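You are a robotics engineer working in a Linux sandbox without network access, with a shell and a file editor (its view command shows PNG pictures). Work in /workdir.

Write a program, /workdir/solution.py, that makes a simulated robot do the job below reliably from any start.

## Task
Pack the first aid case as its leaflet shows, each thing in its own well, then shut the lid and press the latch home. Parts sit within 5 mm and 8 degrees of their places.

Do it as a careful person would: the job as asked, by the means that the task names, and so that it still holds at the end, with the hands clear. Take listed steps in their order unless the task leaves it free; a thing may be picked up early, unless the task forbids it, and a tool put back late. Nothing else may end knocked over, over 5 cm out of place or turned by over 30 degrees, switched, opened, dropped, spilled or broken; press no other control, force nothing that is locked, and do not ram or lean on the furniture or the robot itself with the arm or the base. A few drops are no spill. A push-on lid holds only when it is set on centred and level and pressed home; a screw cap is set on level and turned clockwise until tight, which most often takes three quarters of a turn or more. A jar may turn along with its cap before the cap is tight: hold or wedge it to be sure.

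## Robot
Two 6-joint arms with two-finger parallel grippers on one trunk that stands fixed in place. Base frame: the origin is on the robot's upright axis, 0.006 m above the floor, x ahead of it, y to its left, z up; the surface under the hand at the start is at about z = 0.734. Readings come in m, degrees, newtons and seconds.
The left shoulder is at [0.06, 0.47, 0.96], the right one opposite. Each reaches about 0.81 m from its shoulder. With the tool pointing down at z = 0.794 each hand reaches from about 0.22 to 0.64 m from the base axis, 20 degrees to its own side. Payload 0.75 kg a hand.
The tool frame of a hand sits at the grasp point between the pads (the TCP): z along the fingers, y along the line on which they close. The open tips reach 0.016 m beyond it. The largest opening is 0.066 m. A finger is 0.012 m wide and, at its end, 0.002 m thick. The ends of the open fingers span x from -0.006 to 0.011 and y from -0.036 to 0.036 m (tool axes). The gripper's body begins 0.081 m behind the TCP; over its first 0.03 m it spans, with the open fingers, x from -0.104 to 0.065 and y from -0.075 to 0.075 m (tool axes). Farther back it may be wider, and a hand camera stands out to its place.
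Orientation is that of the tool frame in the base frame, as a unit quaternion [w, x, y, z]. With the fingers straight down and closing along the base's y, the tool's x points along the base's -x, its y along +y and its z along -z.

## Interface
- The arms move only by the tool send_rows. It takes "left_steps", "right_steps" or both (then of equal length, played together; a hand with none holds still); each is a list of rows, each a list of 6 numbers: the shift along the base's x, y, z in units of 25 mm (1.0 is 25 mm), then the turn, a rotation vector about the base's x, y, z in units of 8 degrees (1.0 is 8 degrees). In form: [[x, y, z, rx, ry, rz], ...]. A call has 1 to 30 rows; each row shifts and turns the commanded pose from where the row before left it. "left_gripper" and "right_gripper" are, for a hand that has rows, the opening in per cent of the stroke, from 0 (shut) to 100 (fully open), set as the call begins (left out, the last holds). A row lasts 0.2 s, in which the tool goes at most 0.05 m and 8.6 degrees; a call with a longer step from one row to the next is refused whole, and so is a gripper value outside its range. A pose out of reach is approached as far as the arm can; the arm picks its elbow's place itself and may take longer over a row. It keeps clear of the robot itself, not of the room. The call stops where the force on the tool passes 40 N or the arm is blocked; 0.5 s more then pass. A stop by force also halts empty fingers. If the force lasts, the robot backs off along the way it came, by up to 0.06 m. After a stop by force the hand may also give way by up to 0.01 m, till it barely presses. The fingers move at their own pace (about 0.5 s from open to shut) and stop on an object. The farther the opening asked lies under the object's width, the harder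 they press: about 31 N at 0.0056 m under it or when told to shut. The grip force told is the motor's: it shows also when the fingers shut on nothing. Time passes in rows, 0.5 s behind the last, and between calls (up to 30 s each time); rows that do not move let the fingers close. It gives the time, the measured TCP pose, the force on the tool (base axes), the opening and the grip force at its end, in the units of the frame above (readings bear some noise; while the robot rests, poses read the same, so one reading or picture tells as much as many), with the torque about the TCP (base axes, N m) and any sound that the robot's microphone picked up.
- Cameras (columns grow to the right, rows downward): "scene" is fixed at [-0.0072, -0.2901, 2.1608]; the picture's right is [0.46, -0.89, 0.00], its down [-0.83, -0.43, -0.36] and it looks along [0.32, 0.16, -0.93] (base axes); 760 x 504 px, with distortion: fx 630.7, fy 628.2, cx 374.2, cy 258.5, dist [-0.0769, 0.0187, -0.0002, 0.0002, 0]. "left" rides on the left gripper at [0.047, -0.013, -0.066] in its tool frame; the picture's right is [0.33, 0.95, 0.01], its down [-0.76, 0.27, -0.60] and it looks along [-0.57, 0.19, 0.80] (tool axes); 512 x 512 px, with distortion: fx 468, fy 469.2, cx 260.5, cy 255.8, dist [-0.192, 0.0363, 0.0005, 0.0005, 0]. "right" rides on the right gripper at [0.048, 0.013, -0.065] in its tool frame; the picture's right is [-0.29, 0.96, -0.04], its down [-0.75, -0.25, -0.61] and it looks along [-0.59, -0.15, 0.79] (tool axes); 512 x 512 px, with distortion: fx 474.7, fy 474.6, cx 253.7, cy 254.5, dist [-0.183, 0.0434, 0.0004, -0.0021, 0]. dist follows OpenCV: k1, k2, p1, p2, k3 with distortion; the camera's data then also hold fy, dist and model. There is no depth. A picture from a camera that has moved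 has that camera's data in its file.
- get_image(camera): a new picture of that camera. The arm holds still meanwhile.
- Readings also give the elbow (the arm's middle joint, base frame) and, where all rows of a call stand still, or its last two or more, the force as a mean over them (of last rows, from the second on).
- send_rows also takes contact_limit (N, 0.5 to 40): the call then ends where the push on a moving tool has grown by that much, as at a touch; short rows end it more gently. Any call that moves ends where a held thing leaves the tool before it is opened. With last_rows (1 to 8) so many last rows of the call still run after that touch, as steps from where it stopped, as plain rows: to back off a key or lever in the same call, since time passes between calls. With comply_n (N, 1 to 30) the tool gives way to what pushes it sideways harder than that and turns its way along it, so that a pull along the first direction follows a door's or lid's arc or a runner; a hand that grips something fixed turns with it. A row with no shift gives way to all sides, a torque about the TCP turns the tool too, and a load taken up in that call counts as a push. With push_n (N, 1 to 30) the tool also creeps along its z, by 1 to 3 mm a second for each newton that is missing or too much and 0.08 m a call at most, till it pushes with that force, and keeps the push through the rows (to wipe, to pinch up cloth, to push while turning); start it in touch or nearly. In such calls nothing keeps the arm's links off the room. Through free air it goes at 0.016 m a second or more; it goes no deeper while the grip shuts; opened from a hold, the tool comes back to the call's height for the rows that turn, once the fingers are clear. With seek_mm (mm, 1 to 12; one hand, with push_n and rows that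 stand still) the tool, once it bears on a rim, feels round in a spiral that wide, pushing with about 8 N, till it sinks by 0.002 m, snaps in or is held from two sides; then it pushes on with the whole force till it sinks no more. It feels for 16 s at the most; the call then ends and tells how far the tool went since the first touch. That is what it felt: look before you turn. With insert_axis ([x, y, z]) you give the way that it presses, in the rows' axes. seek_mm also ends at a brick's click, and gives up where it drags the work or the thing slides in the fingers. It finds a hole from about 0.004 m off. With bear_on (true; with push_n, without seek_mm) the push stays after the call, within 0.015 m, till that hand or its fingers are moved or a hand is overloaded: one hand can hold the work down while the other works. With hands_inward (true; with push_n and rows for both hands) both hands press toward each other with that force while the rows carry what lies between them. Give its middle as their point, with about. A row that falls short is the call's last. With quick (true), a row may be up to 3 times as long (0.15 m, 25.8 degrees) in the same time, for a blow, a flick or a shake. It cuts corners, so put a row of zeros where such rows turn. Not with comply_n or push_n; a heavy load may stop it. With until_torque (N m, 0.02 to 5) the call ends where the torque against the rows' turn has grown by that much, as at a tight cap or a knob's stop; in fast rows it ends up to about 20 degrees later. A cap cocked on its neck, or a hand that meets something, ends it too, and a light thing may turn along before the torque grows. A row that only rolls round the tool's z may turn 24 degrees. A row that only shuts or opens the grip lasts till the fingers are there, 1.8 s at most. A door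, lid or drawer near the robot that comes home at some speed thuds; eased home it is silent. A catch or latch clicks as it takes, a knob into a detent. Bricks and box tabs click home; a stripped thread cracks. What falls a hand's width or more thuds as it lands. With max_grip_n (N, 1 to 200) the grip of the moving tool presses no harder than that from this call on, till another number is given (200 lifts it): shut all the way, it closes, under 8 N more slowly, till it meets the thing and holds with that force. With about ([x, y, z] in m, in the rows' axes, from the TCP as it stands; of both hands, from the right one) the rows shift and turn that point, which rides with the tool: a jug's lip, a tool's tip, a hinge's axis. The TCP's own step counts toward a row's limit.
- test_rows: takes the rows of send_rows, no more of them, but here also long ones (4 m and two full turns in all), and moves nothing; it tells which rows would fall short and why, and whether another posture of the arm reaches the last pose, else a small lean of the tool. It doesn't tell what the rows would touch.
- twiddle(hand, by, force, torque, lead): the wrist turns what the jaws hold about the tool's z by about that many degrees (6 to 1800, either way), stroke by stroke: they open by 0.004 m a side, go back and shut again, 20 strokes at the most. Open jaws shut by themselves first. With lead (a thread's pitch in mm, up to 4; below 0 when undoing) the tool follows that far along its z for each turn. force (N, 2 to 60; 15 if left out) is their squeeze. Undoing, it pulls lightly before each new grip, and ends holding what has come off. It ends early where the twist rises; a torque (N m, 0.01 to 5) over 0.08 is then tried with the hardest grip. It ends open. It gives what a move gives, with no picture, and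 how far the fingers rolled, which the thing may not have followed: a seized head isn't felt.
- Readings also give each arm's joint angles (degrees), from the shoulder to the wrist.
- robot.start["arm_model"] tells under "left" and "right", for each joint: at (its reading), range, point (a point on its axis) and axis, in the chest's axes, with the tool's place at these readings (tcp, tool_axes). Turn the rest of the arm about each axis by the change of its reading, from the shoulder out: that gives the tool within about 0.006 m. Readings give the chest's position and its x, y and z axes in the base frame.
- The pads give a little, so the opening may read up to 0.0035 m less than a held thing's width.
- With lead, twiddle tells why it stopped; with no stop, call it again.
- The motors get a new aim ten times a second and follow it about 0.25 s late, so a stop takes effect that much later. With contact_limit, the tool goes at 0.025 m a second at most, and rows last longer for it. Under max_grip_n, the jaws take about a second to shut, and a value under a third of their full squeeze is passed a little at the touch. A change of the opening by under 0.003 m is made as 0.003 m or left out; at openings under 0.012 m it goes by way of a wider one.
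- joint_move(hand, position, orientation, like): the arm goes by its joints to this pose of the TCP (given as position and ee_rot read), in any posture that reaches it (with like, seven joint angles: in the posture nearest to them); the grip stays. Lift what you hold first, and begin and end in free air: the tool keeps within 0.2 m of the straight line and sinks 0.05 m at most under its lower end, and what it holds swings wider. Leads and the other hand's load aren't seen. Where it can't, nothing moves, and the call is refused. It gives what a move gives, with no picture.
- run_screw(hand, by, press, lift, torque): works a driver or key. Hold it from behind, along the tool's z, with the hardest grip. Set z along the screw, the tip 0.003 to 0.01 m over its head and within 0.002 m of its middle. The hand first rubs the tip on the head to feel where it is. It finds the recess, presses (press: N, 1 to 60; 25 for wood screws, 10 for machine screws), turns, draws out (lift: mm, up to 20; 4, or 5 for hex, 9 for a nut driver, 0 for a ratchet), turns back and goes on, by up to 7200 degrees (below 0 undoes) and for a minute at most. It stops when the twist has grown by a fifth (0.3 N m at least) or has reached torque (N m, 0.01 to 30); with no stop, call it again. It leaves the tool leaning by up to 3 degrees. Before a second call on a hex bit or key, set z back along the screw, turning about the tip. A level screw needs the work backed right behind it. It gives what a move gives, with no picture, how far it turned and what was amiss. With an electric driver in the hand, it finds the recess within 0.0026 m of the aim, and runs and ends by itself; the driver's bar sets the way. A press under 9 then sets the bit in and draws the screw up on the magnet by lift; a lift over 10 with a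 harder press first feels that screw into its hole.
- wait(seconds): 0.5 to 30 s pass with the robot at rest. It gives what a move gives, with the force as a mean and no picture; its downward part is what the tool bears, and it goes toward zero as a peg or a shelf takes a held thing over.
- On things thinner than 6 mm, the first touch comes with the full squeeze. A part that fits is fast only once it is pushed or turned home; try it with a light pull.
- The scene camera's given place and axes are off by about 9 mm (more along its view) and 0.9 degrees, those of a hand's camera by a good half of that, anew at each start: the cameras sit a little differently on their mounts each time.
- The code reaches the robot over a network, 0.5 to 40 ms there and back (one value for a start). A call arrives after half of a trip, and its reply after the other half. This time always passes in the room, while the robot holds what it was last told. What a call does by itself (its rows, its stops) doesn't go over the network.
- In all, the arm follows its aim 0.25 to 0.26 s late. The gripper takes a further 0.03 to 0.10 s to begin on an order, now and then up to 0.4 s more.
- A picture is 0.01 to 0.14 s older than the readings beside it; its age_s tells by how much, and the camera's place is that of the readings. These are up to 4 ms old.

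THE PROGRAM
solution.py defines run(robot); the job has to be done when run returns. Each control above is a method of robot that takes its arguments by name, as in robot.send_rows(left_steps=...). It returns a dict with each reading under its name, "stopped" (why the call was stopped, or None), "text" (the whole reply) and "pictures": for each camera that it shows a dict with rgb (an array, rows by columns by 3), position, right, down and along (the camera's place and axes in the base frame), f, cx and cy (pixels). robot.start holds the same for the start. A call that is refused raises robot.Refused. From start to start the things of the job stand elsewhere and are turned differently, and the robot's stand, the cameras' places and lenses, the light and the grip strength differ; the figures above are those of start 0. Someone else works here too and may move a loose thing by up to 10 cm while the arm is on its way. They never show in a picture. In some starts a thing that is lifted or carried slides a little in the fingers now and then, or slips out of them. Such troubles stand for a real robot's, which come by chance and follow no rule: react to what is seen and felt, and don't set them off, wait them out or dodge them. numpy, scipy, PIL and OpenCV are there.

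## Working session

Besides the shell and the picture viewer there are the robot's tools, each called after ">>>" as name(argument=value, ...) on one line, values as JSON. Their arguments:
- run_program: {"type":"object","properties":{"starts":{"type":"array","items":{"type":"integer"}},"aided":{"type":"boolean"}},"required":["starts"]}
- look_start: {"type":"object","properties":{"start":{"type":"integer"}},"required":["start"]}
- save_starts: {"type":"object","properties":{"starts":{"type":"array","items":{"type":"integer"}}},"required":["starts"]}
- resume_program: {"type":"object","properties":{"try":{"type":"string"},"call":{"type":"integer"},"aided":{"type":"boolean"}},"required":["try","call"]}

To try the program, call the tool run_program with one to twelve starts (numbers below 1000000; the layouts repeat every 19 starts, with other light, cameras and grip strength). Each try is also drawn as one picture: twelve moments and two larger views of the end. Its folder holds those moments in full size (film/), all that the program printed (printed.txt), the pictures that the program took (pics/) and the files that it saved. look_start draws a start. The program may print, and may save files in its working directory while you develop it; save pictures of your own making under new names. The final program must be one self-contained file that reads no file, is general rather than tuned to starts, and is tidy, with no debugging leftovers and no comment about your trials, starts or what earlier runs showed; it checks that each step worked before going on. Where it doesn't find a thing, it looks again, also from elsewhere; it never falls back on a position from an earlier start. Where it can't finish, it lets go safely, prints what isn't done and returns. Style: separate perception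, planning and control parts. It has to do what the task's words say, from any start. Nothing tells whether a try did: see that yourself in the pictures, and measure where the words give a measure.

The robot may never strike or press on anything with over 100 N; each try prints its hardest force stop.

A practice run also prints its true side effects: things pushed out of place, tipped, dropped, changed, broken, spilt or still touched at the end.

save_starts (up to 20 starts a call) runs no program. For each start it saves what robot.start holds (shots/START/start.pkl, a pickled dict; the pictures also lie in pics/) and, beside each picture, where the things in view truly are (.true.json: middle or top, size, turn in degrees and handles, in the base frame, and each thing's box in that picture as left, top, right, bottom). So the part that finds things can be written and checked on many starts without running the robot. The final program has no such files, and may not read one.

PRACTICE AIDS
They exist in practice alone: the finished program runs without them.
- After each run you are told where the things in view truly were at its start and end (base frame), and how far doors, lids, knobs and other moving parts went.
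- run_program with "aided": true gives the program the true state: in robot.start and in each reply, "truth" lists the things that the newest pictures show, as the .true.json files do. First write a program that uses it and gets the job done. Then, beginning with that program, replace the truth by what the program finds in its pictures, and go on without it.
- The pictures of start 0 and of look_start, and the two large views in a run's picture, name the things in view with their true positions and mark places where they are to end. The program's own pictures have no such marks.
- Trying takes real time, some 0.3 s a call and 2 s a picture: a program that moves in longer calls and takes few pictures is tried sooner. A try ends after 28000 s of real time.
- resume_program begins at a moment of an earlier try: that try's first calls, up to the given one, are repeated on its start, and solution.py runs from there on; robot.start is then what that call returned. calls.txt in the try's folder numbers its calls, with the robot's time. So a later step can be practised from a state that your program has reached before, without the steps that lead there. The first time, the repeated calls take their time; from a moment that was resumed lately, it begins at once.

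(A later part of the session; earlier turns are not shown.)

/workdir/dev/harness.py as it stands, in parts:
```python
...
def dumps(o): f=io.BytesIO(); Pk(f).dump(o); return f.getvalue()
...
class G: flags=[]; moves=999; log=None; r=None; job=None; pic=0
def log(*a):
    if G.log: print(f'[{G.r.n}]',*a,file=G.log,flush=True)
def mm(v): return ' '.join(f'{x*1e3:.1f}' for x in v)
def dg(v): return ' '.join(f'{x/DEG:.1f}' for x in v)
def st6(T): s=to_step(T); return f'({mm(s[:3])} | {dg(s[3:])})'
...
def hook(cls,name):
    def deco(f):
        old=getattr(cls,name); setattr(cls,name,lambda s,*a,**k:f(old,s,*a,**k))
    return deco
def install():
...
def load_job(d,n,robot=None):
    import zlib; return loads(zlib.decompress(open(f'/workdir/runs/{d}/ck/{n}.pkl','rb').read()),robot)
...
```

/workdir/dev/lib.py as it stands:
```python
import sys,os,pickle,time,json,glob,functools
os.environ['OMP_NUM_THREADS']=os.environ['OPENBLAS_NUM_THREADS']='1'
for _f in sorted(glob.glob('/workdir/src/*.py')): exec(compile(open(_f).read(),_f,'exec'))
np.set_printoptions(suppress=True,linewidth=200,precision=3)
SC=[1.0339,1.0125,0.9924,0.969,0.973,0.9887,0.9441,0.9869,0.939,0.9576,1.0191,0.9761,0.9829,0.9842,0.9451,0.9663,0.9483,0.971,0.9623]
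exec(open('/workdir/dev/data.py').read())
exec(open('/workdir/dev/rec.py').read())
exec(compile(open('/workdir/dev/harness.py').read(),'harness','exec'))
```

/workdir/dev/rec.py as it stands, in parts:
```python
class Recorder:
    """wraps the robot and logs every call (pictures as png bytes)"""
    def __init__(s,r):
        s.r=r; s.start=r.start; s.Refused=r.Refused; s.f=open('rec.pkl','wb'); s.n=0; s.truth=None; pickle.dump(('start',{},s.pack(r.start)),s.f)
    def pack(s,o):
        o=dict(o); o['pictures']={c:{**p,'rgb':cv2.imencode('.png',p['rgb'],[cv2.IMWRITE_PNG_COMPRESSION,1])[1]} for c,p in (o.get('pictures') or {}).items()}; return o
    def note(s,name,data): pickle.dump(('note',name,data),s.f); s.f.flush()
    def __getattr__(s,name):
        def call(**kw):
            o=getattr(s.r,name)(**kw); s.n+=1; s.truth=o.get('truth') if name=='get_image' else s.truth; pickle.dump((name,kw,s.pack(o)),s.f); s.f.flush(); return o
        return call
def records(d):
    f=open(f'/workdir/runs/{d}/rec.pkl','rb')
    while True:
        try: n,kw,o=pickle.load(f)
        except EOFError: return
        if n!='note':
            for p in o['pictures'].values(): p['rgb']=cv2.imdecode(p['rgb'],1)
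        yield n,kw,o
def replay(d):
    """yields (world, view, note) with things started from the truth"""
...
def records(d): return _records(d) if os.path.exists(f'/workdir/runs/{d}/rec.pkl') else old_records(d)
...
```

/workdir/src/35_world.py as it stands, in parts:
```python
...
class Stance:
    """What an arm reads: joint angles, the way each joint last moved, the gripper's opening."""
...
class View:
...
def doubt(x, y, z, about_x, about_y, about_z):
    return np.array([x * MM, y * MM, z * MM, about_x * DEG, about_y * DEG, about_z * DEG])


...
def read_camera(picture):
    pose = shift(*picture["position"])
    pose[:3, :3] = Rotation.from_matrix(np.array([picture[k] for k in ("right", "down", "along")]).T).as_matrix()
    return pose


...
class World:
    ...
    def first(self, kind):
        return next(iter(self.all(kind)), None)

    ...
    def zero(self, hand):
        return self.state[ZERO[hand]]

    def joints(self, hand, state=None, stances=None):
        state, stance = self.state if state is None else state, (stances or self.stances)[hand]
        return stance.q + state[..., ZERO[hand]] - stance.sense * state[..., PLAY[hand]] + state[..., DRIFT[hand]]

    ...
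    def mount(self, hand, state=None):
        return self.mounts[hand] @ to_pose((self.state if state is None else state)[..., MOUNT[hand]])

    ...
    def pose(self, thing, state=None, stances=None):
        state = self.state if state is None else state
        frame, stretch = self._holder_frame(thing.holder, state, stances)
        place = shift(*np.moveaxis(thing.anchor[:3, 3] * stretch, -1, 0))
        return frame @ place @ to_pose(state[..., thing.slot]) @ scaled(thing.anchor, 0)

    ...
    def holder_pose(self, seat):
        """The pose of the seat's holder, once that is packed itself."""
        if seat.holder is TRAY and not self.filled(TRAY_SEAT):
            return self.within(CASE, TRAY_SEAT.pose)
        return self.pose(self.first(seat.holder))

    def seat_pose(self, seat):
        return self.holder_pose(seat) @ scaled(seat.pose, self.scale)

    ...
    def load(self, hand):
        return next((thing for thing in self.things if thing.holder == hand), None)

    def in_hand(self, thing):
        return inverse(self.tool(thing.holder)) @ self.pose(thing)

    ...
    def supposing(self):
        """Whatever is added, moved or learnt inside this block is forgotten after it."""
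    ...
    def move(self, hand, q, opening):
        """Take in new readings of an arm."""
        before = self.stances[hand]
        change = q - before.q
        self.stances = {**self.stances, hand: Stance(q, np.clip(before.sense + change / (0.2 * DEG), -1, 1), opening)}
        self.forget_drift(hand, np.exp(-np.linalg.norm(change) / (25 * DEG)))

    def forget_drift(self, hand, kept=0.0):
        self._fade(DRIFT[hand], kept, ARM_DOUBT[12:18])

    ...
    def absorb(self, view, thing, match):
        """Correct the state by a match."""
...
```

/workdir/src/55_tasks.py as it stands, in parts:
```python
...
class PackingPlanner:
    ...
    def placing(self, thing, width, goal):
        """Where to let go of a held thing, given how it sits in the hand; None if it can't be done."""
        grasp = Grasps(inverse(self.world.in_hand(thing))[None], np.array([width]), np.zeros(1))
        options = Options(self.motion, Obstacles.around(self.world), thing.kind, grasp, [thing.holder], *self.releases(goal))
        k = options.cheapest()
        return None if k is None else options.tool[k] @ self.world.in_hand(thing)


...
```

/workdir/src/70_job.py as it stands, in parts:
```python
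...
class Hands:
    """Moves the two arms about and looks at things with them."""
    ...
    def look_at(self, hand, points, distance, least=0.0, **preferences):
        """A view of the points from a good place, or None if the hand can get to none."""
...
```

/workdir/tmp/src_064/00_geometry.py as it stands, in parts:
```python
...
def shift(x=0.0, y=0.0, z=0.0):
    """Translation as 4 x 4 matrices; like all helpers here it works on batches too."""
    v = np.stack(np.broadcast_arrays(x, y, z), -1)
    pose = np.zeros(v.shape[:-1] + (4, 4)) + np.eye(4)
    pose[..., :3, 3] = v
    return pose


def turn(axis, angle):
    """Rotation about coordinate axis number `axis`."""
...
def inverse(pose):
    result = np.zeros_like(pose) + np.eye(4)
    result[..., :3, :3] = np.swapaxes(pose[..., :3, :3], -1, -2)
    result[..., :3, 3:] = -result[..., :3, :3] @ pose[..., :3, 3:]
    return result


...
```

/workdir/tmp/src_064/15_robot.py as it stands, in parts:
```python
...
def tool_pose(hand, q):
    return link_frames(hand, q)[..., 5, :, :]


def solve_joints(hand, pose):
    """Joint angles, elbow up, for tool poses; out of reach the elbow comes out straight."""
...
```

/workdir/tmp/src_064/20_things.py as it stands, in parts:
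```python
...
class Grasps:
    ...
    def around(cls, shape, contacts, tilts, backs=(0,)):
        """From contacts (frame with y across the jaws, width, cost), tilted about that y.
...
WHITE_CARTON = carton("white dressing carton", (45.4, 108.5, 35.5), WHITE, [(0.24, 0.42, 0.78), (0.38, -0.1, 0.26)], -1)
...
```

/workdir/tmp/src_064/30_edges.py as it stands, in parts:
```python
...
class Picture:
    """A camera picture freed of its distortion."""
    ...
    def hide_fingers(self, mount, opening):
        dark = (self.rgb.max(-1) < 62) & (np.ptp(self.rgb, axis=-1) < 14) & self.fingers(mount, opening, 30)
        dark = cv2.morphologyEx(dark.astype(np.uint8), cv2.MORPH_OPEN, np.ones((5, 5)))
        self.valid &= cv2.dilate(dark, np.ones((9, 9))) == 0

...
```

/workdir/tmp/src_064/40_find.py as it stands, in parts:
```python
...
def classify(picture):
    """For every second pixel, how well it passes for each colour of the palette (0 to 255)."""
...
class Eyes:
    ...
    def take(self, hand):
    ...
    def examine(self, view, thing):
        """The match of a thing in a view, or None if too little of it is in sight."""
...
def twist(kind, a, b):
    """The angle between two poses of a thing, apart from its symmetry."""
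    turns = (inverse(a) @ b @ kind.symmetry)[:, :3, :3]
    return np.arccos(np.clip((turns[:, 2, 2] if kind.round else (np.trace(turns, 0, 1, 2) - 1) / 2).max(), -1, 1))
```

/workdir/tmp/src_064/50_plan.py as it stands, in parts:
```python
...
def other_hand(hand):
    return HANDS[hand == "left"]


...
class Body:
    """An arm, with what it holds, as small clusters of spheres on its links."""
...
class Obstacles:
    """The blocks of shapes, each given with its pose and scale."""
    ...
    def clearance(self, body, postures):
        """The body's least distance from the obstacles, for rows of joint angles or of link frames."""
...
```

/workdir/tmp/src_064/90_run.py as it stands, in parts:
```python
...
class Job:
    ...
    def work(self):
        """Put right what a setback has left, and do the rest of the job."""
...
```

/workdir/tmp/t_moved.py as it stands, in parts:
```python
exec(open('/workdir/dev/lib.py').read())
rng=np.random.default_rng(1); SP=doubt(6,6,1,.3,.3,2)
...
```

```bash
cd /workdir && for d in runs/065_*; do echo -n "$d: "; awk '/MOVE/{if(n)printf "%s:%d ",n,c; n=($5=="seat")?$3:""; c=0} /PIC.*witness/{c++} END{printf "%s:%d\n",n,c}' $d/log.txt; done; python3 - <<'E'
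import numpy as np,glob
np.set_printoptions(suppress=True,linewidth=200,precision=2)
for f in sorted(glob.glob('/workdir/tmp/moved_*.npy')):
    R=np.load(f); det=(R[:,10]>np.maximum(1.12*R[:,7],.25))&(R[:,11]<2)
    print(f[-13:]); print(R[(R[:,8]>2)&~det][:,:-1])
E
```

```text
runs/065_start5700: white:0 purpl:0 purpl:0 pot:1 yello:1 long:6 long:4 long:5 sali:0 anti:0 tray:0 tray:1 short:2 reel:0 reel:0
runs/065_start5701: white:0 purpl:0 pot:0 yello:2 yello:2 long:6 long:4 long:5 sali:0 anti:0 tray:1 short:3 reel:0 reel:0
runs/065_start5702: white:0 purpl:0 pot:1 yello:1 long:4 long:3 long:4 sali:1 anti:1 tray:1 short:3 reel:0 reel:0
runs/065_start5703: white:1 purpl:0 pot:0 yello:1 long:6 long:4 long:5 sali:0 anti:0 tray:0 tray:2 short:3 reel:0 reel:0
runs/065_start5706: white:1 purpl:0 purpl:0 pot:0 yello:2 long:5 long:3 long:4 sali:0 anti:0 tray:2 short:3 reel:0 reel:0 short:0
runs/065_start5707: white:0 purpl:0 pot:0 yello:2 long:5 long:5 long:5 sali:0 anti:0 tray:1 short:2 reel:0 reel:0
runs/065_start5718: white:1 purpl:0 pot:0 yello:1 long:4 long:5 long:5 sali:0 anti:0 tray:1 short:3 reel:0 reel:0 short:0
start5700.npy
[[529.     0.54 486.     0.18   0.58   1.19   5.58   0.48   2.65   5.74   0.53   0.83]
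 [557.     0.56 578.     0.27   0.57   0.19   6.11   0.53   2.25   5.87   0.55   0.29]]
start5701.npy
[[398.     0.68 123.     0.06   0.7    1.94   8.23   0.62   7.67   3.01   0.71   7.85]
 [464.     0.51 276.     0.13   0.5    0.1    8.7    0.07   8.72   1.69   0.34   6.43]]
start5703.npy
[]
start5706.npy
[[422.     0.69 216.     0.15   0.7    2.32   5.23   0.66   3.29   3.96   0.69   2.89]
 [427.     0.7  206.     0.11   0.71   3.56   5.06   0.61   5.64   1.22   0.71   2.73]
 [432.     0.71 199.     0.11   0.71   2.73   4.31   0.71   2.62   4.09   0.71   2.74]
 [439.     0.67 206.     0.16   0.67   0.83   4.82   0.64   2.64   5.1    0.65   1.03]]
start5707.npy
[[109.     0.7   87.     0.06   0.69   2.37   7.16   0.67   3.06   4.89   0.71   2.41]
 [116.     0.68  88.     0.06   0.85   3.16   5.71   0.64   2.29   5.26   0.7    2.42]
 [329.     0.81 188.     0.1    0.81   1.25   6.5    0.77   5.16   3.62   0.81   1.02]
 [354.     0.74 205.     0.14   0.78   3.57   4.66   0.56   4.45   3.7    0.78   3.47]]
start5718.npy
[[405.     0.7  278.     0.14   0.7    0.53   7.88   0.58   2.83   8.13   0.61   0.48]]
```

```bash
cd /workdir && cat > tmp/t_free2.py <<'E'
exec(open('/workdir/dev/lib.py').read())
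job=load_job('065_start5718',161); w=job.world; eyes=job.packer.eyes
def view_of(f):
    hand=f[:-4].split('_')[-1]
    d=json.load(open(f[:-3]+'json')); d['rgb']=cv2.imread(f)[...,::-1].copy()
    tool=read_camera(d)@inverse(w.mounts[hand]); w.move(hand,solve_joints(hand,tool),0.05); w.stances[hand].sense*=0; w.forget_drift(hand)
    p=Picture(d); p.hide_fingers(w.mount(hand),0.05); p.gain=eyes.gains[hand]; return View(hand,p,w.stances,classify(p))
case=w.first(CASE); sc=SC[5718%19]; w.things=[case]
H=shift(0.433,-0.048,w.pose(case)[2,3])@turn(2,-76*DEG)@shift(0,-3*MM*sc,0)
fs=sorted([f for f in glob.glob(f'runs/064_start5718/pics/*.png') if 'scene' not in f],key=lambda f:int(os.path.basename(f).split('_')[0]))
for f in fs[22:50]:
    v=view_of(f)
    with w.supposing():
        w.put(case,H,doubt(8,8,.3,.1,.1,2)); m=eyes.examine(v,case)
        if m: w.absorb(v,case,m)
        print(os.path.basename(f),m and f'sc {m.score:.2f} n {m.count} sh {m.share:.2f} '+mm(w.pose(case)[:2,3])+' '+dg([np.arctan2(*w.pose(case)[1::-1,0])]))
E
python3 tmp/t_free2.py
```

```text
077_right.png None
079_right.png sc 0.75 n 421 sh 0.38 463.9 -49.8 -88.0
083_left.png None
085_left.png None
088_left.png None
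091_left.png sc 0.15 n 600 sh 0.90 451.7 -47.5 -80.2
095_left.png sc 0.07 n 402 sh 0.18 448.9 -43.9 -77.0
105_left.png sc 0.75 n 600 sh 0.99 432.6 -47.7 -75.5
109_right.png None
113_right.png None
118_right.png None
121_right.png sc 0.36 n 444 sh 0.20 433.5 -46.1 -75.5
124_right.png sc 0.39 n 368 sh 0.18 433.7 -45.9 -75.1
130_right.png sc 0.34 n 256 sh 0.17 433.9 -49.2 -75.8
136_right.png sc 0.75 n 600 sh 0.52 433.5 -46.5 -75.5
140_left.png None
144_left.png None
149_left.png None
153_left.png sc 0.37 n 600 sh 0.31 432.5 -48.1 -75.4
156_left.png sc 0.35 n 471 sh 0.23 432.2 -47.9 -75.3
160_left.png sc 0.37 n 443 sh 0.22 432.3 -48.3 -75.4
166_left.png sc 0.64 n 600 sh 0.37 432.4 -47.9 -75.4
170_left.png sc 0.60 n 600 sh 0.43 433.0 -48.3 -75.5
173_left.png sc 0.55 n 600 sh 0.65 432.4 -48.4 -75.5
178_right.png sc 0.60 n 600 sh 0.48 432.8 -46.9 -75.5
182_right.png sc 0.59 n 600 sh 0.37 432.4 -47.0 -75.6
190_right.png sc 0.67 n 600 sh 0.49 433.1 -43.2 -75.1
194_right.png sc 0.60 n 600 sh 0.38 432.6 -43.0 -75.2
```

```bash
cd /workdir && grep -n "class Seat" -A48 src/20_things.py && grep -n "^SEATS\|^STEPS" -A22 src/20_things.py | head -40; cat >> tmp/t_free.py <<'E'
w.things=[case,t,w.first(WHITE_CARTON)]
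ob=Obstacles.around(w)
for o in (.0276,.034,.0408): print(o,ob.clearance(Body(w,'left',o),w.joints('left')[None]))
p=job.planner.placing(t,0.0262,seat); print('plan',mm((Hi@p-Hi@w.seat_pose(seat))[:3,3]),dg([twist(t.kind,p,w.seat_pose(seat))]), st6(Hi@p@inverse(Hi@w.pose(t))))
T=p@inverse(w.in_hand(t))
for o in (.0276,.034,.0408): print(o,ob.clearance(Body(w,'left',o),solve_joints('left',T)[None]))
print(t.kind.shape.half*w.scale,t.kind.release)
E
python3 tmp/t_free.py | tail -8
```

```text
212:class Seat:
213-    """Where a thing belongs in its holder, and the ways in which it may be let go there."""
214-    kind: Kind
215-    holder: Kind
216-    foot: tuple  # the middle of its underside
217-    depth: float  # how far its well or peg guides it
218-    leans: tuple = ()  # degrees that it may still lean when let go
219-    gaps: tuple = (0,)  # how far above the bottom it may be let go
220-    fall: float = 0.1  # the cost of each mm of that
221-    rest: int = 0
222-    facing: float = 0.0
223-    play: tuple = (1, 1, 0.7, 1, 1, 2)  # mm and degrees
224-    sidestep: float = 0.0  # mm along the holder's x, once past its rim, to clear a lower wall
225-    proof: float = 0.27  # the share of its edges that must show there
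226-    ends: float = 0.0  # where the well is a loose fit: the height at which fingertips can centre it by its ends
227-
228-    @property
229-    def pose(self):
230-        return shift(*np.array(self.foot) * MM) @ turn(2, self.facing) @ self.kind.rests[self.rest]
231-
232-    def takes(self, pose, ideal):
233-        """Whether a thing at this pose can only be in the seat."""
234-        miss = (pose - ideal)[:3, 3] / MM
235-        return (np.hypot(*miss[:2]) < 2 + 2.5 * self.play[0] and abs(miss[2]) < 2.5 + 0.15 * self.depth
236-                and twist(self.kind, pose, ideal) < (2 + 2.3 * max(self.play[3:])) * DEG)
237-
238-    def releases(self):
239-        """Poses in the holder and their costs."""
240-        tips = [(0, 0)] + list(itertools.product(self.leans, np.arange(0, 360, 45 if self.kind.round else 90)))
241-        foot, rows = shift(*np.array(self.foot) * MM), []
242-        for (lean, towards), gap in itertools.product(tips, self.gaps):
243-            tip = turn(2, towards * DEG) @ turn(1, lean * DEG) @ turn(2, -towards * DEG)
244-            pose = foot @ tip @ inverse(foot) @ self.pose
245-            sunk = [carry(p, self.kind.shape.edges[:, :3])[:, 2].min() for p in (self.pose, pose)]
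246-            rows.append((shift(z=gap * MM + sunk[0] - sunk[1]) @ pose, 0.2 * lean + self.fall * (gap - self.gaps[0])))
247-        return (np.array(column) for column in zip(*rows))
248-
249-
250-# The leaflet's steps in their order; within a step the order is free.
251-STEPS = (
252-    [Seat(WHITE_CARTON, CASE, (-91.8, 0, FLOOR), 14.7, (4, 8, 12), (0, 8, 17, 26, 35), proof=0.5),
253-     Seat(PURPLE_CARTON, CASE, (-36.6, 32.6, FLOOR), 14.7, (4, 8), (0, 8, 17, 26), proof=0.4),
254-     Seat(POT, CASE, (-36.6, -34.6, FLOOR), 14.7, (4, 8), (0, 8, 17, 26))],
255-    [Seat(YELLOW_CARTON, CASE, (57.3, 0, FLOOR), 33.6, (3,), (2, 10, 18), proof=0.38)],
256-    [Seat(LONG_BANDAGE, CASE, (16.75, y, FLOOR), 43.7, (), (5, 13, 24), rest=1, play=(2.2, 2.2, 1, 3, 3, 2))
257-     for y in (51.35, 0, -51.35)],
258-    [Seat(SALINE, CASE, (103.75, 39.5, FLOOR), 38.7, (), (1, 10)),
259-     Seat(ANTISEPTIC, CASE, (103.75, -39.5, FLOOR), 38.7, (), (1, 10))],
260-    [Seat(TRAY, CASE, (-69.2, 0, LEDGE), RIM - LEDGE, play=(1, 1, 0.7, 0.6, 0.6, 0.7), sidestep=-2, proof=0.58)],
251:STEPS = (
252-    [Seat(WHITE_CARTON, CASE, (-91.8, 0, FLOOR), 14.7, (4, 8, 12), (0, 8, 17, 26, 35), proof=0.5),
253-     Seat(PURPLE_CARTON, CASE, (-36.6, 32.6, FLOOR), 14.7, (4, 8), (0, 8, 17, 26), proof=0.4),
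254-     Seat(POT, CASE, (-36.6, -34.6, FLOOR), 14.7, (4, 8), (0, 8, 17, 26))],
255-    [Seat(YELLOW_CARTON, CASE, (57.3, 0, FLOOR), 33.6, (3,), (2, 10, 18), proof=0.38)],
256-    [Seat(LONG_BANDAGE, CASE, (16.75, y, FLOOR), 43.7, (), (5, 13, 24), rest=1, play=(2.2, 2.2, 1, 3, 3, 2))
257-     for y in (51.35, 0, -51.35)],
258-    [Seat(SALINE, CASE, (103.75, 39.5, FLOOR), 38.7, (), (1, 10)),
259-     Seat(ANTISEPTIC, CASE, (103.75, -39.5, FLOOR), 38.7, (), (1, 10))],
260-    [Seat(TRAY, CASE, (-69.2, 0, LEDGE), RIM - LEDGE, play=(1, 1, 0.7, 0.6, 0.6, 0.7), sidestep=-2, proof=0.58)],
261-    [Seat(SHORT_BANDAGE, TRAY, (39.3, 0, 3), 24.6, (6,), (9, 12, 15, 18, 22, 26), fall=0.35, facing=np.pi / 2,
262-          play=(3, 3, 1, 1, 1, 4), ends=25.2),
263-     *(Seat(REEL, TRAY, (-19.7, y, 3), 18.1, (), (1, 6, 12), proof=0.35) for y in (37.6, -37.6))],
264-)
265-TRAY_SEAT = STEPS[4][0]
266:SEATS = [seat for step in STEPS for seat in step]
267-DESK = np.array([0.35, 0.6])  # half the table's top
268-
269-
270-def lid_pose(angle):
271-    return HINGE @ turn(0, -np.asarray(angle))
272-
273-
274-def latch_pose(lid, angle):
275-    return lid_pose(lid) @ LATCH_PIVOT @ turn(0, -np.asarray(angle))
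276-
277-
278-def cover_angles(pose):
279-    """How far lid and latch stand open, from the latch's pose in the case."""
280-    lid = wrap(heading(LATCH_PIVOT[1:3, 3]) - heading((pose - HINGE)[1:3, 3]))
281-    return lid, wrap(-heading(pose[1:3, 1]) - lid)
282-
283-
284-def leaflet_shape(width):
285-    """The leaflet's board; it leans back from its lower edge, which lies along y."""
286-    return Shape(8.0).box((0, 0.75 * width / MM), (-width / 2 / MM, width / 2 / MM), (-4, 0), PAPER).finish()
287-
288-
0.0276 [0.01]
0.034 [0.007]
0.0408 [0.004]
plan -3.3 0.0 9.4 8.0 (7.5 0.3 -3.3 | -0.3 -4.8 0.1)
0.0276 [0.007]
0.034 [0.004]
0.0408 [0.002]
[0.014 0.025 0.024] 0.005
```

```bash
cd /workdir && cat dev/rec.py | head -40; cat > tmp/t_replay.py <<'E'
src=open('/workdir/dev/lib.py').read().replace('/workdir/src/','/workdir/tmp/src_064/')
exec(src)
D='064_start5718'
start=[o for n,kw,o in itertools.islice(records('065_start5718'),1)][0]
fs=sorted([f for f in glob.glob(f'runs/{D}/pics/*.png') if 'scene' not in f],key=lambda f:int(os.path.basename(f).split('_')[0]))[2:]
class R:
    Refused=KeyError
    def __init__(s): s.start=start; s.k=0; s.n=0
    def note(s,*a): pass
    def get_image(s,camera):
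        f=fs[s.k]; s.k+=1; hand=f[:-4].split('_')[-1]; assert hand==camera,(f,camera); s.n=os.path.basename(f)[:3]
        d=json.load(open(f[:-3]+'json')); d['rgb']=cv2.imread(f)[...,::-1].copy()
        tool=read_camera(d)@inverse(w.mounts[hand]); q=solve_joints(hand,tool); log('jump',mm((tool-tool_pose(hand,w.stances[hand].q))[:3,3]))
        st=w.stances[hand]; w.stances={**w.stances,hand:Stance(q,st.sense,st.opening)}
        return {'pictures':{hand:d}}
def follow(s,legs,*a,**k):
    for leg in legs:
        w.move(s.hand,leg[-1]-w.zero(s.hand)-w.state[DRIFT[s.hand]],w.stances[s.hand].opening)
def grip(s,o,squeeze=None):
    if squeeze: o=job.packer.widths[s.hand]
    s.gripped=o if squeeze else None; w.move(s.hand,w.stances[s.hand].q,min(o,STROKE)); return o
Arm.follow=follow; Arm.grip=grip; Arm.presses=lambda s:True
r=R(); G.r=r; G.r.truth=None; G.log=open('tmp/replay.txt','w'); install(); checkpoint=lambda:None
job=G.job=Job(r); w=job.world
@hook(Packer,'let_go')
def _(old,s,m,seat):
    if m.thing.kind is PURPLE_CARTON:
        H=inverse(w.holder_pose(seat)); log('REL',mm((H@w.pose(m.thing)-H@w.seat_pose(seat))[:3,3]),st6(w.in_hand(m.thing)),mm(w.pose(w.first(CASE))[:3,3]),dg(w.zero('left')),mm(w.state[MOUNT['left']][:3])); raise SystemExit
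    return old(s,m,seat)
job.work()
E
timeout 550 python3 tmp/t_replay.py 2>&1 | tail -5; grep -c . tmp/replay.txt; grep jump tmp/replay.txt | tr '\n' ';'
```

```text
class Recorder:
    """wraps the robot and logs every call (pictures as png bytes)"""
    def __init__(s,r):
        s.r=r; s.start=r.start; s.Refused=r.Refused; s.f=open('rec.pkl','wb'); s.n=0; s.truth=None; pickle.dump(('start',{},s.pack(r.start)),s.f)
    def pack(s,o):
        o=dict(o); o['pictures']={c:{**p,'rgb':cv2.imencode('.png',p['rgb'],[cv2.IMWRITE_PNG_COMPRESSION,1])[1]} for c,p in (o.get('pictures') or {}).items()}; return o
    def note(s,name,data): pickle.dump(('note',name,data),s.f); s.f.flush()
    def __getattr__(s,name):
        def call(**kw):
            o=getattr(s.r,name)(**kw); s.n+=1; s.truth=o.get('truth') if name=='get_image' else s.truth; pickle.dump((name,kw,s.pack(o)),s.f); s.f.flush(); return o
        return call
def records(d):
    f=open(f'/workdir/runs/{d}/rec.pkl','rb')
    while True:
        try: n,kw,o=pickle.load(f)
        except EOFError: return
        if n!='note':
            for p in o['pictures'].values(): p['rgb']=cv2.imdecode(p['rgb'],1)
        yield n,kw,o
def replay(d):
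    """yields (world, view, note) with things started from the truth"""
    lay=int(d.split('start')[1])%19
    class R:
        def get_image(s,camera): return s.o
    r=R()
    for n,kw,o in records(d):
        if n=='start':
            w=World(o); E=Eyes(r,w); T=truths(lay); w.state[SCALE]=SC[lay]; w.covariance[SCALE,SCALE]=1e-8; w.state[HEIGHT]=np.median([t['foot_top_z'][0] for t in T if 'foot_top_z' in t])
            for t in T:
                if t['name'] in KINDS: w.add(KINDS[t['name']],item_pose(t,lay),doubt(.5,.5,3 if t['name']==CASE.name else .3,.1,.1,1))
        elif n=='get_image': r.o=o; v=E.take(kw['camera'])
        elif n=='note': yield w,v,o
        elif 'left_position' in o:
            for h in HANDS: w.move(h,read_joints(o,h),o[h+'_width'])
def old_records(d):
    st,log=pickle.load(open(f'/workdir/runs/{d}/log.pkl','rb')); yield 'start',{},st
    for l in log:
        if l['kind']!='pic':
            if 'o' in l: yield 'send_rows',{},l['o']
        elif l['h']!='scene': yield 'get_image',dict(camera=l['h']),dict(pictures={l['h']:l['pic']}); yield 'note','view',dict(tag=l.get('tag'))
                      ~~~~~~~~~~~~~~~~~~~~^^^^^^^^^^^^^
  File "/workdir/tmp/t_replay.py", line 11, in get_image
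    f=fs[s.k]; s.k+=1; hand=f[:-4].split('_')[-1]; assert hand==camera,(f,camera); s.n=os.path.basename(f)[:3]
                                                          ^^^^^^^^^^^^
AssertionError: ('runs/064_start5718/pics/053_right.png', 'left')
40
[010] jump 0.3 -0.0 -2.5;[013] jump -0.5 -1.2 0.5;[015] jump -0.1 -1.3 1.4;[017] jump -0.5 0.1 1.4;[021] jump -2.8 0.2 5.2;[024] jump 1.9 -0.1 1.9;[030] jump -0.7 -1.9 0.9;[032] jump -0.9 0.0 2.6;[035] jump -0.6 0.7 -0.9;[040] jump -0.3 -0.8 4.0;[042] jump -1.6 0.5 0.5;[046] jump -1.2 10.8 -1.6;[051] jump -105.0 105.7 137.3;
```

```bash
cd /workdir && python3 - <<'E'
s=open('tmp/t_replay.py').read()
s=s.replace("r=R();","""def look_at(s,hand,*a,**k):
    f=fs[r.k]; h=f[:-4].split('_')[-1]; d=json.load(open(f[:-3]+'json'))
    if sys._getframe(1).f_code.co_name=='witness': log('WOULD WITNESS'); return None
    q=solve_joints(h,read_camera(d)@inverse(w.mounts[h])); w.move(h,q,STROKE); w.move(other_hand(h),PARKED*MIRROR[other_hand(h)],STROKE)
    log('look',hand,h,sys._getframe(1).f_code.co_name)
    return s.eyes.take(h)
Hands.look_at=look_at
r=R();""")
open('tmp/t_replay.py','w').write(s)
E
timeout 570 python3 tmp/t_replay.py 2>&1 | tail -5; grep -v "jump -\?0.0 -\?0.0 -\?0.0" tmp/replay.txt | grep -v PIC | tail -100 | cut -c1-150
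```

```text
                      ~~~~~~~~~~~~~~~~~~~~^^^^^^^^^^^^^
  File "/workdir/tmp/t_replay.py", line 11, in get_image
    f=fs[s.k]; s.k+=1; hand=f[:-4].split('_')[-1]; assert hand==camera,(f,camera); s.n=os.path.basename(f)[:3]
                                                          ^^^^^^^^^^^^
AssertionError: ('runs/064_start5718/pics/140_left.png', 'right')
[024]    case sc 0.72 col 0.97 sh 0.95 n 600 sur 1.0
[024] look right right calibrate
[030]    case sc 0.69 col 0.94 sh 1.00 n 600 sur 2.1
[030] look right right calibrate
[032]    case sc 0.73 col 0.95 sh 1.00 n 600 sur 0.9
[032] look right right calibrate
[035]    case sc 0.70 col 0.91 sh 1.00 n 600 sur 0.5
[035] look right right calibrate
[040]    case sc 0.73 col 0.96 sh 0.94 n 600 sur 1.2
[040] look right right calibrate
[042]    case sc 0.72 col 0.96 sh 0.91 n 600 sur 0.5
[042] look left left sweep
[046] look right right sweep
[051] look left right sweep
[053] look left left sweep
[057] look right right sweep
[061] look left right sweep
[063] look left left sweep
[067] look left left sweep
[071] look right right make_sure
[075] look right right make_sure
[077] look right right make_sure
[079]    case sc 0.76 col 0.95 sh 0.45 n 486 sur 1.0
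[079] look left left make_sure
[083]    case sc 0.72 col 1.00 sh 0.10 n 157 sur 1.0
[083] look left left make_sure
[085] look left left make_sure
[088] MOVE case l spot c2 grip (-80.6 -76.3 85.7 | 177.3 -0.0 31.3) cpu 100
[088] look left left straddle
[091]    case sc 0.74 col 0.97 sh 0.93 n 600 sur 0.5
[091]  grip l 26.3 -> 26.3 0.1 
[091]  move l straddle by -67.7 80.0 -155.7 miss -0.0 -0.3 0.2 | -0.1 -0.0 -0.0 F [-0. -0.  0.] w 0.066  
[091]  move l straddle by 0.0 0.3 -20.2 miss 0.0 -0.1 0.2 | -0.0 -0.0 0.0 F [-0. -0.  0.] w 0.066  
[095] jump 0.9 1.3 0.8
[095]    case sc 0.70 col 1.00 sh 0.10 n 274 sur 0.9
[095]  move l settle by -1.1 -3.1 -25.3 miss 0.1 -0.1 0.2 | -0.0 -0.0 0.0 F [-0. -0.  0.] w 0.066  
[095]  grip l -63.7 -> 2.3 0.1 
[095]  move l slide_case by -53.9 -18.3 -1.0 miss -0.0 -0.0 0.0 | 0.0 -0.0 -0.0 F [-0. -0.  0.] w 0.066  
[095]  grip l 14.3 -> 14.3 0.1 
[095]  move l slide_case by -0.5 2.1 24.9 miss -0.1 0.1 -0.2 | 0.0 0.0 -0.0 F [-0. -0.  0.] w 0.066  
[095]  move l withdraw by -0.0 -0.0 20.0 miss -0.1 0.1 -0.2 | 0.0 0.0 -0.0 F [-0. -0.  0.] w 0.066  
[095] look left left look_with_either
[105]    case sc 0.75 col 0.96 sh 1.00 n 600 sur 1.0
[105] DONE case l spot c2 ''
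[105] MOVE white r seat c7 grip (0.0 -16.5 20.8 | -127.3 -127.3 0.0) cpu 159
[105] look right right straddle
[109]    white sc 0.74 col 0.98 sh 1.00 n 210 sur 1.5
[109]  grip r 66.0 -> 66.0 0.0 
[109]  move r straddle by -17.6 -55.2 -54.9 miss 0.1 -0.6 0.1 | -0.1 -0.0 0.0 F [-0. -1.  0.] w 0.066  
[109]  move r straddle by -0.1 0.6 -20.1 miss 0.1 -0.5 -0.0 | -0.1 -0.0 0.0 F [-0. -1.  0.] w 0.066  
[113] jump 0.1 0.1 2.9
[113]    white sc 0.96 col 0.96 sh 0.67 n 102 sur 1.1
[113]  move r settle by 0.2 -0.2 -26.5 miss 0.1 -0.5 -0.0 | -0.0 -0.0 -0.0 F [-0. -1.  0.] w 0.066  
[113]  grip r -22.6 -> 43.4 0.0 
[113]  move r withdraw by 0.0 0.0 20.0 miss 0.0 -0.4 0.2 | -0.0 0.0 -0.0 F [-0. -1.  0.] w 0.066  
[118] jump -1.5 0.2 -3.1
[118]    white sc 0.92 col 0.97 sh 0.73 n 61 sur 0.9
[118]    white sc 0.92 col 0.97 sh 0.73 n 61 sur 0.6
[118]    white sc 0.92 col 0.97 sh 0.73 n 61 sur 0.9
[118]  load shift (-1.1 -0.3 0.1 | -0.0 -0.4 0.3)
[118]  move r place by -216.7 454.2 52.6 miss -0.4 0.3 -0.1 | 0.0 0.0 0.0 F [-0. -1.  0.] w 0.066  
[121] jump 1.8 0.2 2.5
[121]    white sc 0.60 col 0.98 sh 0.71 n 70 sur 1.0
[121]    white sc 0.59 col 0.99 sh 0.71 n 69 sur 0.4
[121]    white sc 0.58 col 0.98 sh 0.71 n 70 sur 0.9
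[121]  load shift (-1.0 0.1 1.3 | 0.2 0.2 0.0)
[121]  witness shift 0.0 0.0 0.0 | 0.0 0.0 0.0
[121]  move r place by 0.3 2.6 -29.7 miss -0.2 0.2 -0.1 | 0.0 -0.0 0.0 F [-0. -1.  0.] w 0.066  
[121]  move r place by 0.2 0.1 -12.7 miss -0.3 0.3 -0.0 | 0.0 0.0 0.0 F [-0. -1.  0.] w 0.066  
[124] jump 1.5 -0.5 -0.4
[124]    white sc 0.56 col 0.98 sh 0.70 n 69 sur 0.4
[124]    white sc 0.56 col 0.98 sh 0.70 n 69 sur 0.2
[124]    case sc 0.80 col 1.00 sh 0.06 n 171 sur 4.6
[124]    white sc 0.56 col 0.98 sh 0.70 n 69 sur 0.4
[124]  load shift (-0.5 0.3 0.2 | 0.1 0.3 0.0)
[124]  witness shift 0.0 0.0 0.0 | 0.0 0.0 0.0
[124]  move r settle by -0.6 2.9 0.2 miss -0.3 0.3 0.0 | 0.0 0.0 0.0 F [-0. -1.  0.] w 0.066  
[124]  move r lower by 0.3 -0.3 -20.0 miss -0.3 0.3 -0.1 | 0.0 0.0 0.0 F [-0. -1.  0.] w 0.066  
[130] jump 0.4 -0.0 9.6
[130]    white sc 0.55 col 0.98 sh 0.70 n 71 sur 0.2
[130]    white sc 0.56 col 0.98 sh 0.69 n 72 sur 0.1
[130]    case sc 0.85 col 1.00 sh 0.06 n 110 sur 1.7
[130]    white sc 0.55 col 0.98 sh 0.70 n 71 sur 0.2
[130]  load shift (-0.1 0.0 -0.1 | -0.0 0.1 -0.0)
[130]  move r place by 0.3 0.2 11.0 miss -0.1 0.3 0.2 | 0.0 -0.0 0.0 F [-0. -1.  0.] w 0.066  
[130]  move r withdraw by 1.1 -4.0 39.8 miss 0.4 0.0 0.2 | 0.0 -0.1 -0.0 F [-0. -1.  0.] w 0.066  
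[130]  move r place by -0.2 -0.2 -0.3 miss 0.3 -0.1 0.1 | -0.0 -0.0 -0.0 F [-0. -1.  0.] w 0.066  
[136] jump 66.4 5.5 84.8
[136]    white sc 0.11 col 0.94 sh 0.73 n 104 sur 1.6
[136]    white sc 0.15 col 0.97 sh 0.70 n 93 sur 2.9
[136]    case sc 0.87 col 0.98 sh 0.15 n 313 sur 1.6
[136]    white sc 0.10 col 0.94 sh 0.73 n 104 sur 1.3
[136]    white sc 0.13 col 0.93 sh 0.66 n 98 sur 2.2
[136]  load shift (-0.0 -0.0 -0.1 | 0.0 0.0 0.0)
[136] WOULD WITNESS
[136]  witness shift 0.0 0.0 0.0 | 0.0 0.0 0.0
[136]  move r place by -32.2 -9.7 -27.6 miss 0.5 0.4 0.2 | 0.1 -0.1 -0.0 F [-0. -1.  0.] w 0.066  
[136]  move r place by -28.8 9.2 -59.1 miss 0.1 0.1 0.1 | 0.0 0.0 -0.0 F [-0. -1.  0.] w 0.066  
[136]  move r place by -6.1 -0.1 -37.2 miss -0.0 -0.0 -0.1 | 0.0 0.0 -0.0 F [-0. -1.  0.] w 0.066  
[136] DONE white r seat c7 [3.5 -0.0 24.0 / 12.0] AssertionError(('runs/064_start5718/pics/140_left.png', 'right'))
```

```bash
cd /workdir && python3 - <<'E'
s=open('tmp/t_replay.py').read()
s=s.replace("job.work()","""@hook(Packer,'lower')
def _(old,s,*a): old(s,*a); return True
@hook(Packer,'pick')
def _(old,s,m):
    if m.thing.kind is PURPLE_CARTON: open('tmp/replay_w.pkl','wb').write(dumps((w,m,job.packer.eyes.gains)))
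    old(s,m)
job.work()""")
open('tmp/t_replay.py','w').write(s)
E
timeout 570 python3 tmp/t_replay.py 2>&1 | tail -5; grep -v "jump -\?0.0 -\?0.0 -\?0.0" tmp/replay.txt | grep -v PIC | awk '/^\[13[06]\]/{p=1} p' | cut -c1-190 | sed 's/miss.*//'
```

```text
[130] jump 0.4 -0.0 9.6
[130]    white sc 0.55 col 0.98 sh 0.70 n 71 sur 0.2
[130]    white sc 0.56 col 0.98 sh 0.69 n 72 sur 0.1
[130]    case sc 0.85 col 1.00 sh 0.06 n 110 sur 1.7
[130]    white sc 0.55 col 0.98 sh 0.70 n 71 sur 0.2
[130]  load shift (-0.1 0.0 -0.1 | -0.0 0.1 -0.0)
[130]  release at 3.7 -0.3 13.2 12.3 tilt 12.0
[130]  grip r 51.4 -> 51.4 0.0 
[130]  move r let_go by 1.4 -5.0 24.5 
[130]  move r withdraw by 0.6 -2.0 19.9 
[130] look right right look_with_either
[136]    case sc 0.84 col 0.99 sh 0.45 n 600 sur 1.4
[136]    suppose 1 0.72 -0.7 -0.2 -1.2 0.6
[136]    suppose 1 0.75 -1.4 -1.0 -3.6 2.4
[136]    best_fit 1 0.76 -0.8 0.5 -8.8 5.4
[136]    white sc 0.71 col 1.00 sh 1.00 n 215 sur 2.2
[136] DONE white r seat c7 [-0.5 -0.3 -1.3 / 0.6] ''
[136] MOVE purpl l seat c5 grip (0.0 17.8 22.4 | 124.7 -124.7 5.4) cpu 165
[136] look left left straddle
[140]    purpl sc 0.60 col 0.96 sh 1.00 n 190 sur 2.1
[140]  grip l 52.3 -> 52.3 0.1 
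[140]  move l straddle by -48.9 -33.9 -34.5 
[140]  move l straddle by -0.1 -0.1 -19.9 
[144] jump -0.6 0.4 -1.3
[144]    purpl sc 0.55 col 0.99 sh 0.78 n 99 sur 3.4
[144]  move l settle by 2.0 -0.4 -24.8 
[144]  grip l -37.7 -> 28.3 0.1 
[144]  move l withdraw by 0.0 0.0 20.0 
[149] jump 3.0 0.1 -0.7
[149]    purpl sc 0.62 col 0.99 sh 0.92 n 74 sur 2.8
[149]    purpl sc 0.62 col 0.99 sh 0.92 n 75 sur 1.7
[149]    purpl sc 0.63 col 0.99 sh 0.92 n 74 sur 2.8
[149]  load shift (-0.8 0.7 -0.7 | -4.0 -4.1 1.0)
[149]  move l place by -107.9 -366.9 47.4 
[153] jump -2.3 2.1 -1.5
[153]    purpl sc 0.59 col 1.00 sh 0.92 n 77 sur 2.3
[153]    purpl sc 0.59 col 1.00 sh 0.92 n 93 sur 0.5
[153]    case sc 0.67 col 1.00 sh 0.15 n 332 sur 3.0
[153]    purpl sc 0.62 col 1.00 sh 0.92 n 77 sur 1.8
[153]  load shift (0.4 -0.1 0.1 | 0.2 0.0 -0.7)
[153]  witness shift 0.0 0.0 0.0 | 0.0 0.0 0.0
[153]  move l place by 7.1 -8.5 -26.0 
[153]  move l place by 0.8 -0.9 -11.1 
[156] jump -2.4 3.2 -3.7
[156]    purpl sc 0.60 col 1.00 sh 0.92 n 84 sur 1.3
[156]    purpl sc 0.59 col 1.00 sh 0.92 n 87 sur 0.1
[156]    case sc 0.67 col 0.97 sh 0.13 n 226 sur 1.0
[156]    purpl sc 0.61 col 1.00 sh 0.93 n 84 sur 0.9
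[156]  load shift (0.1 -0.0 -0.2 | -0.1 -0.7 0.3)
[156]  witness shift 0.0 0.0 0.0 | 0.0 0.0 0.0
[156]  move l settle by 2.2 -3.3 3.0 
[156]  move l lower by 0.2 -0.0 -3.6 
[160] jump -1.4 0.9 -1.9
[160]    purpl sc 0.60 col 1.00 sh 0.92 n 69 sur 0.4
[160]    purpl sc 0.66 col 0.99 sh 0.86 n 64 sur 2.0
[160]    case sc 0.71 col 1.00 sh 0.13 n 215 sur 2.2
[160]    purpl sc 0.58 col 1.00 sh 0.93 n 70 sur 0.7
[160]  load shift (0.0 -0.1 -0.1 | -0.1 0.1 0.2)
[160] REL -4.9 -1.6 15.5 (13.8 1.9 24.0 | -125.0 122.8 -14.9) 432.4 -46.7 736.8 1.8 -0.4 0.2 -4.1 1.1 4.2 -0.9 4.9 -11.7
[160] DONE purpl l seat c5 [-4.9 -1.6 15.5 / 7.8] SystemExit()
```

```bash
cd /workdir && cat dev/show.py; cat dev/t_release.py; sed -n 60,130p src/20_things.py
```

```text
# show.py dir n[:thing] ... -> tmp/show.png  (believed model in blue, fitted in green/red)
exec(open('/workdir/dev/lib.py').read())
def overlay(w,v,names=None,z=2,crop=True):
    im=cv2.resize(np.clip(v.picture.raw*v.picture.gain,0,255).astype(np.uint8)[...,::-1],None,fx=z,fy=z,interpolation=cv2.INTER_CUBIC); P=[]
    E=Eyes(None,w)
    for t in w.things:
        if names and (short(t.kind) not in names or (t.holder is None and any(o.holder for o in w.all(t.kind)) and "all" not in names)): continue
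        m=E.examine(v,t)
        if not m: continue
        P.append(m.pixels)
        for p,k in zip(m.pixels,m.weight): cv2.circle(im,tuple(int(x) for x in ((p+.5)*z-.5)*16),12,(0,int(255*min(1,k*2)),int(255*(1-min(1,k*2)))),-1,cv2.LINE_AA,4)
        cv2.putText(im,f'{m.score:.2f}/{m.colour:.2f}',tuple((m.pixels.min(0)*z).astype(int)),0,.45,(255,0,0))
    if names and P and crop:
        P=np.vstack(P)*z; c=(P.max(0)+P.min(0))/2; r=np.ptp(P,axis=0).max()/2+25*z
        im=cv2.getRectSubPix(im,(int(2*r),int(2*r)),tuple(c))
    return im
def sheet(ims,size=560,cols=3,name='show'):
    ims=[cv2.resize(i,(size,size),interpolation=cv2.INTER_AREA) for i in ims]; cols=min(cols,len(ims)); ims+=[0*ims[0]]*(-len(ims)%cols)
    cv2.imwrite(f'/workdir/tmp/{name}.png',np.vstack([np.hstack(ims[i:i+cols]) for i in range(0,len(ims),cols)]))
if __name__=='__main__':
    ims=[]; size=480
    for a in sys.argv[1:]:
        if 'start' in a: d=a; continue
        if a.startswith('-s'): size=int(a[2:]); continue
        n,*names=a.split(':')
        for n,w,v,o in views_of(d,[int(n)]): im=cv2.resize(overlay(w,v,names,3),(size,size),interpolation=cv2.INTER_AREA); cv2.putText(im,f'{n} {v.hand}',(5,15),0,.5,(0,0,255)); ims.append(im)
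    sheet(ims,size)
exec(open('/workdir/dev/lib.py').read())
import re
for d in sys.argv[1:]:
    d=os.path.basename(d); s=int(d.split('start')[1]); sc=SC[s%19]
    L=open(f'/workdir/runs/{d}/log.txt').read().split('\n'); want={}; wit=0
    for l in L:
        if 'MOVE' in l: wit=0
        if 'PIC' in l and 'witness' in l: wit+=1
        if 'release at' in l: want[int(l[1:l.index(']')])]=wit
    for n,kw,o in records(d):
        if n=='get_image': last=o; h=kw['camera']
        elif n=='note' and kw=='view' and o['n'] in want:
            w=loads(o['world']); t=w.load(h)
            if not t or t.kind not in (WHITE_CARTON,PURPLE_CARTON,POT,YELLOW_CARTON): continue
            T={x['name']:x for x in last.get('truth',[])}
            if t.kind.name not in T or CASE.name not in T: continue
            c=T[CASE.name]; Hc=w.pose(w.first(CASE))
            rel_true=Hc[:3,:3].T@(np.array(T[t.kind.name]['centre'])-c['centre'])+np.array([0,3.1,45.8])*MM*sc
            rel_est=(inverse(Hc)@w.pose(t))[:3,3]
            print(short(t.kind),d,h[0],want[o['n']],mm(rel_true-rel_est),'tilt',T[t.kind.name].get('tilt',0),dg([np.arccos(w.pose(t)[2,2])]))
    lookalikes: np.ndarray = None  # turns that hardly change its outline, so that only its print tells them apart
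    dented: Shape = None  # how it looks once the jaws have shut on it beyond that pinch

    @property
    def proof(self):
        """The share of its edges that must show to tell it for sure; white things have nothing else."""
        return {TRAY: 0.55, WHITE_CARTON: 0.45, CASE: 0.5}.get(self, 0.33 if self.soft else 0.28)


def carton(name, size, colour, title, shade, **traits):
    x, y, z = half = np.array(size) / 2
    shape = Shape(2.0).box((-x, x), (-y, y), (-z, z), colour).finish()
    sides = [np.eye(4), turn(1, np.pi / 2), turn(0, np.pi / 2)]

    def contacts(frames, depths):
        for frame, (depth, cost) in itertools.product(frames, depths):
            length, width, height = np.abs(half @ frame[:3, :3].round()) * [1, 2, 1]
            for along in np.linspace(10 - length, length - 10, 1 + 2 * int(length / 18)) if width < 55 else ():
                yield frame @ shift(along * MM, 0, (height - depth) * MM), width, cost + (along / 40) ** 2 + (width > 48)

    spins = turn(2, np.arange(0, 360, 90) * DEG)
    upright = Grasps.around(shape, contacts(spins[:2], [(2, 1.0), (7, 0.3), (14, 0.0)]), np.arange(-70, 71, 5))
    toppled = Grasps.around(shape, contacts([*sides[1] @ spins, *sides[2] @ spins, *DOWN @ spins[:2]], [(9, 6.0)]),
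                            np.arange(-60, 61, 15))
    faces = (X, Z, title), (-X, Z, title), (Z, X, [(0.82, -0.18, 0.18)])
    return Kind(name, shape, [shift(z=abs(side[2, :3] @ half) * MM) @ side for side in sides], spins[::2], upright + toppled,
                squeeze=8.0, prints=[Print.of_lines(shape.half, *face, shade) for face in faces],
                lookalikes=turn(0, np.arange(0, 360, 90 if abs(y - z) < 3 else 180) * DEG), **traits)


def cylinder(name, profile, posts, holds, backs=(0,), lies=False, either_end=False, facets=10, **traits):
    """A round thing; `posts` enclose it, `holds` are heights to grip at, with width and cost.

    It may be put down rolled by a multiple of `facets` degrees.
    """
    shape = Shape(2.0).lathe(profile)
    for radius, heights in posts:
        shape.post(0, 0, radius, heights)
    shape.finish()
    rests = [shift(z=shape.half[2]), shift(z=(posts[0][0] - 1.2 * lies) * MM) @ turn(1, np.pi / 2)]
    symmetry = turn(2, np.arange(0, 360, facets) * DEG)
    if either_end:
        symmetry = np.concatenate([symmetry, DOWN @ symmetry])
    contacts = [(shift(z=height * MM) @ turn(2, roll * DEG), width, cost)
                for height, width, cost in holds for roll in range(0, facets, 10)]
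    return Kind(name, shape, rests[::-1] if lies else rests, symmetry,
                Grasps.around(shape, contacts, np.arange(-112.5, 113, 7.5), backs), round=True, **traits)


def bottle(name, colour):
    profile = [(0, -58.6, colour, 0), (21.9, -58.6, colour, 1), (22, -29.9, colour, 0), (22.5, -29.9, GREY, 1),
               (22.5, 16, GREY, 1), (22, 16, colour, 0), (22, 20, colour, 0), (18.9, 33, colour, 0),
               (12.2, 40.5, colour, 0), (12, 42, colour, 0), (14.2, 42, WHITE, 1), (14.2, 57, WHITE, 0),
               (13.1, 58.8, WHITE, 1), (0, 58.8, WHITE, 0)]
    return cylinder(name, profile, [(22.2, (-58.6, 30)), (14.2, (30, 58.6))], [(50, 28.4, 0.0), (5, 44.4, 1.0)])


def roll_profile(waist, radius, half):
    upper = [(waist + 0.8, 13.8, WHITE, 1), (waist, 13.8, BEIGE, 0), (radius, half - 2.1, BEIGE, 0),
             (radius - 2.1, half, BEIGE, 1), (0, half, BEIGE, 0)]
    return [(r, -z, BEIGE, sharp) for r, z, _, sharp in upper[::-1]] + upper


def bandage(name, radius, half, holds, backs, **traits):
    return cylinder(name, roll_profile(radius, radius, half), [(radius, (-half, half))],
                    [(height, 2 * radius, cost) for height, cost in holds],
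                    backs, lies=True, either_end=True, soft=True, squeeze=2.0, **traits)


def pot():
    profile = [(0, -22.2, RED, 0), (20.5, -22.2, RED, 1), (20.5, -11.1, RED, 0), (21, -11.1, GREY, 1),
```

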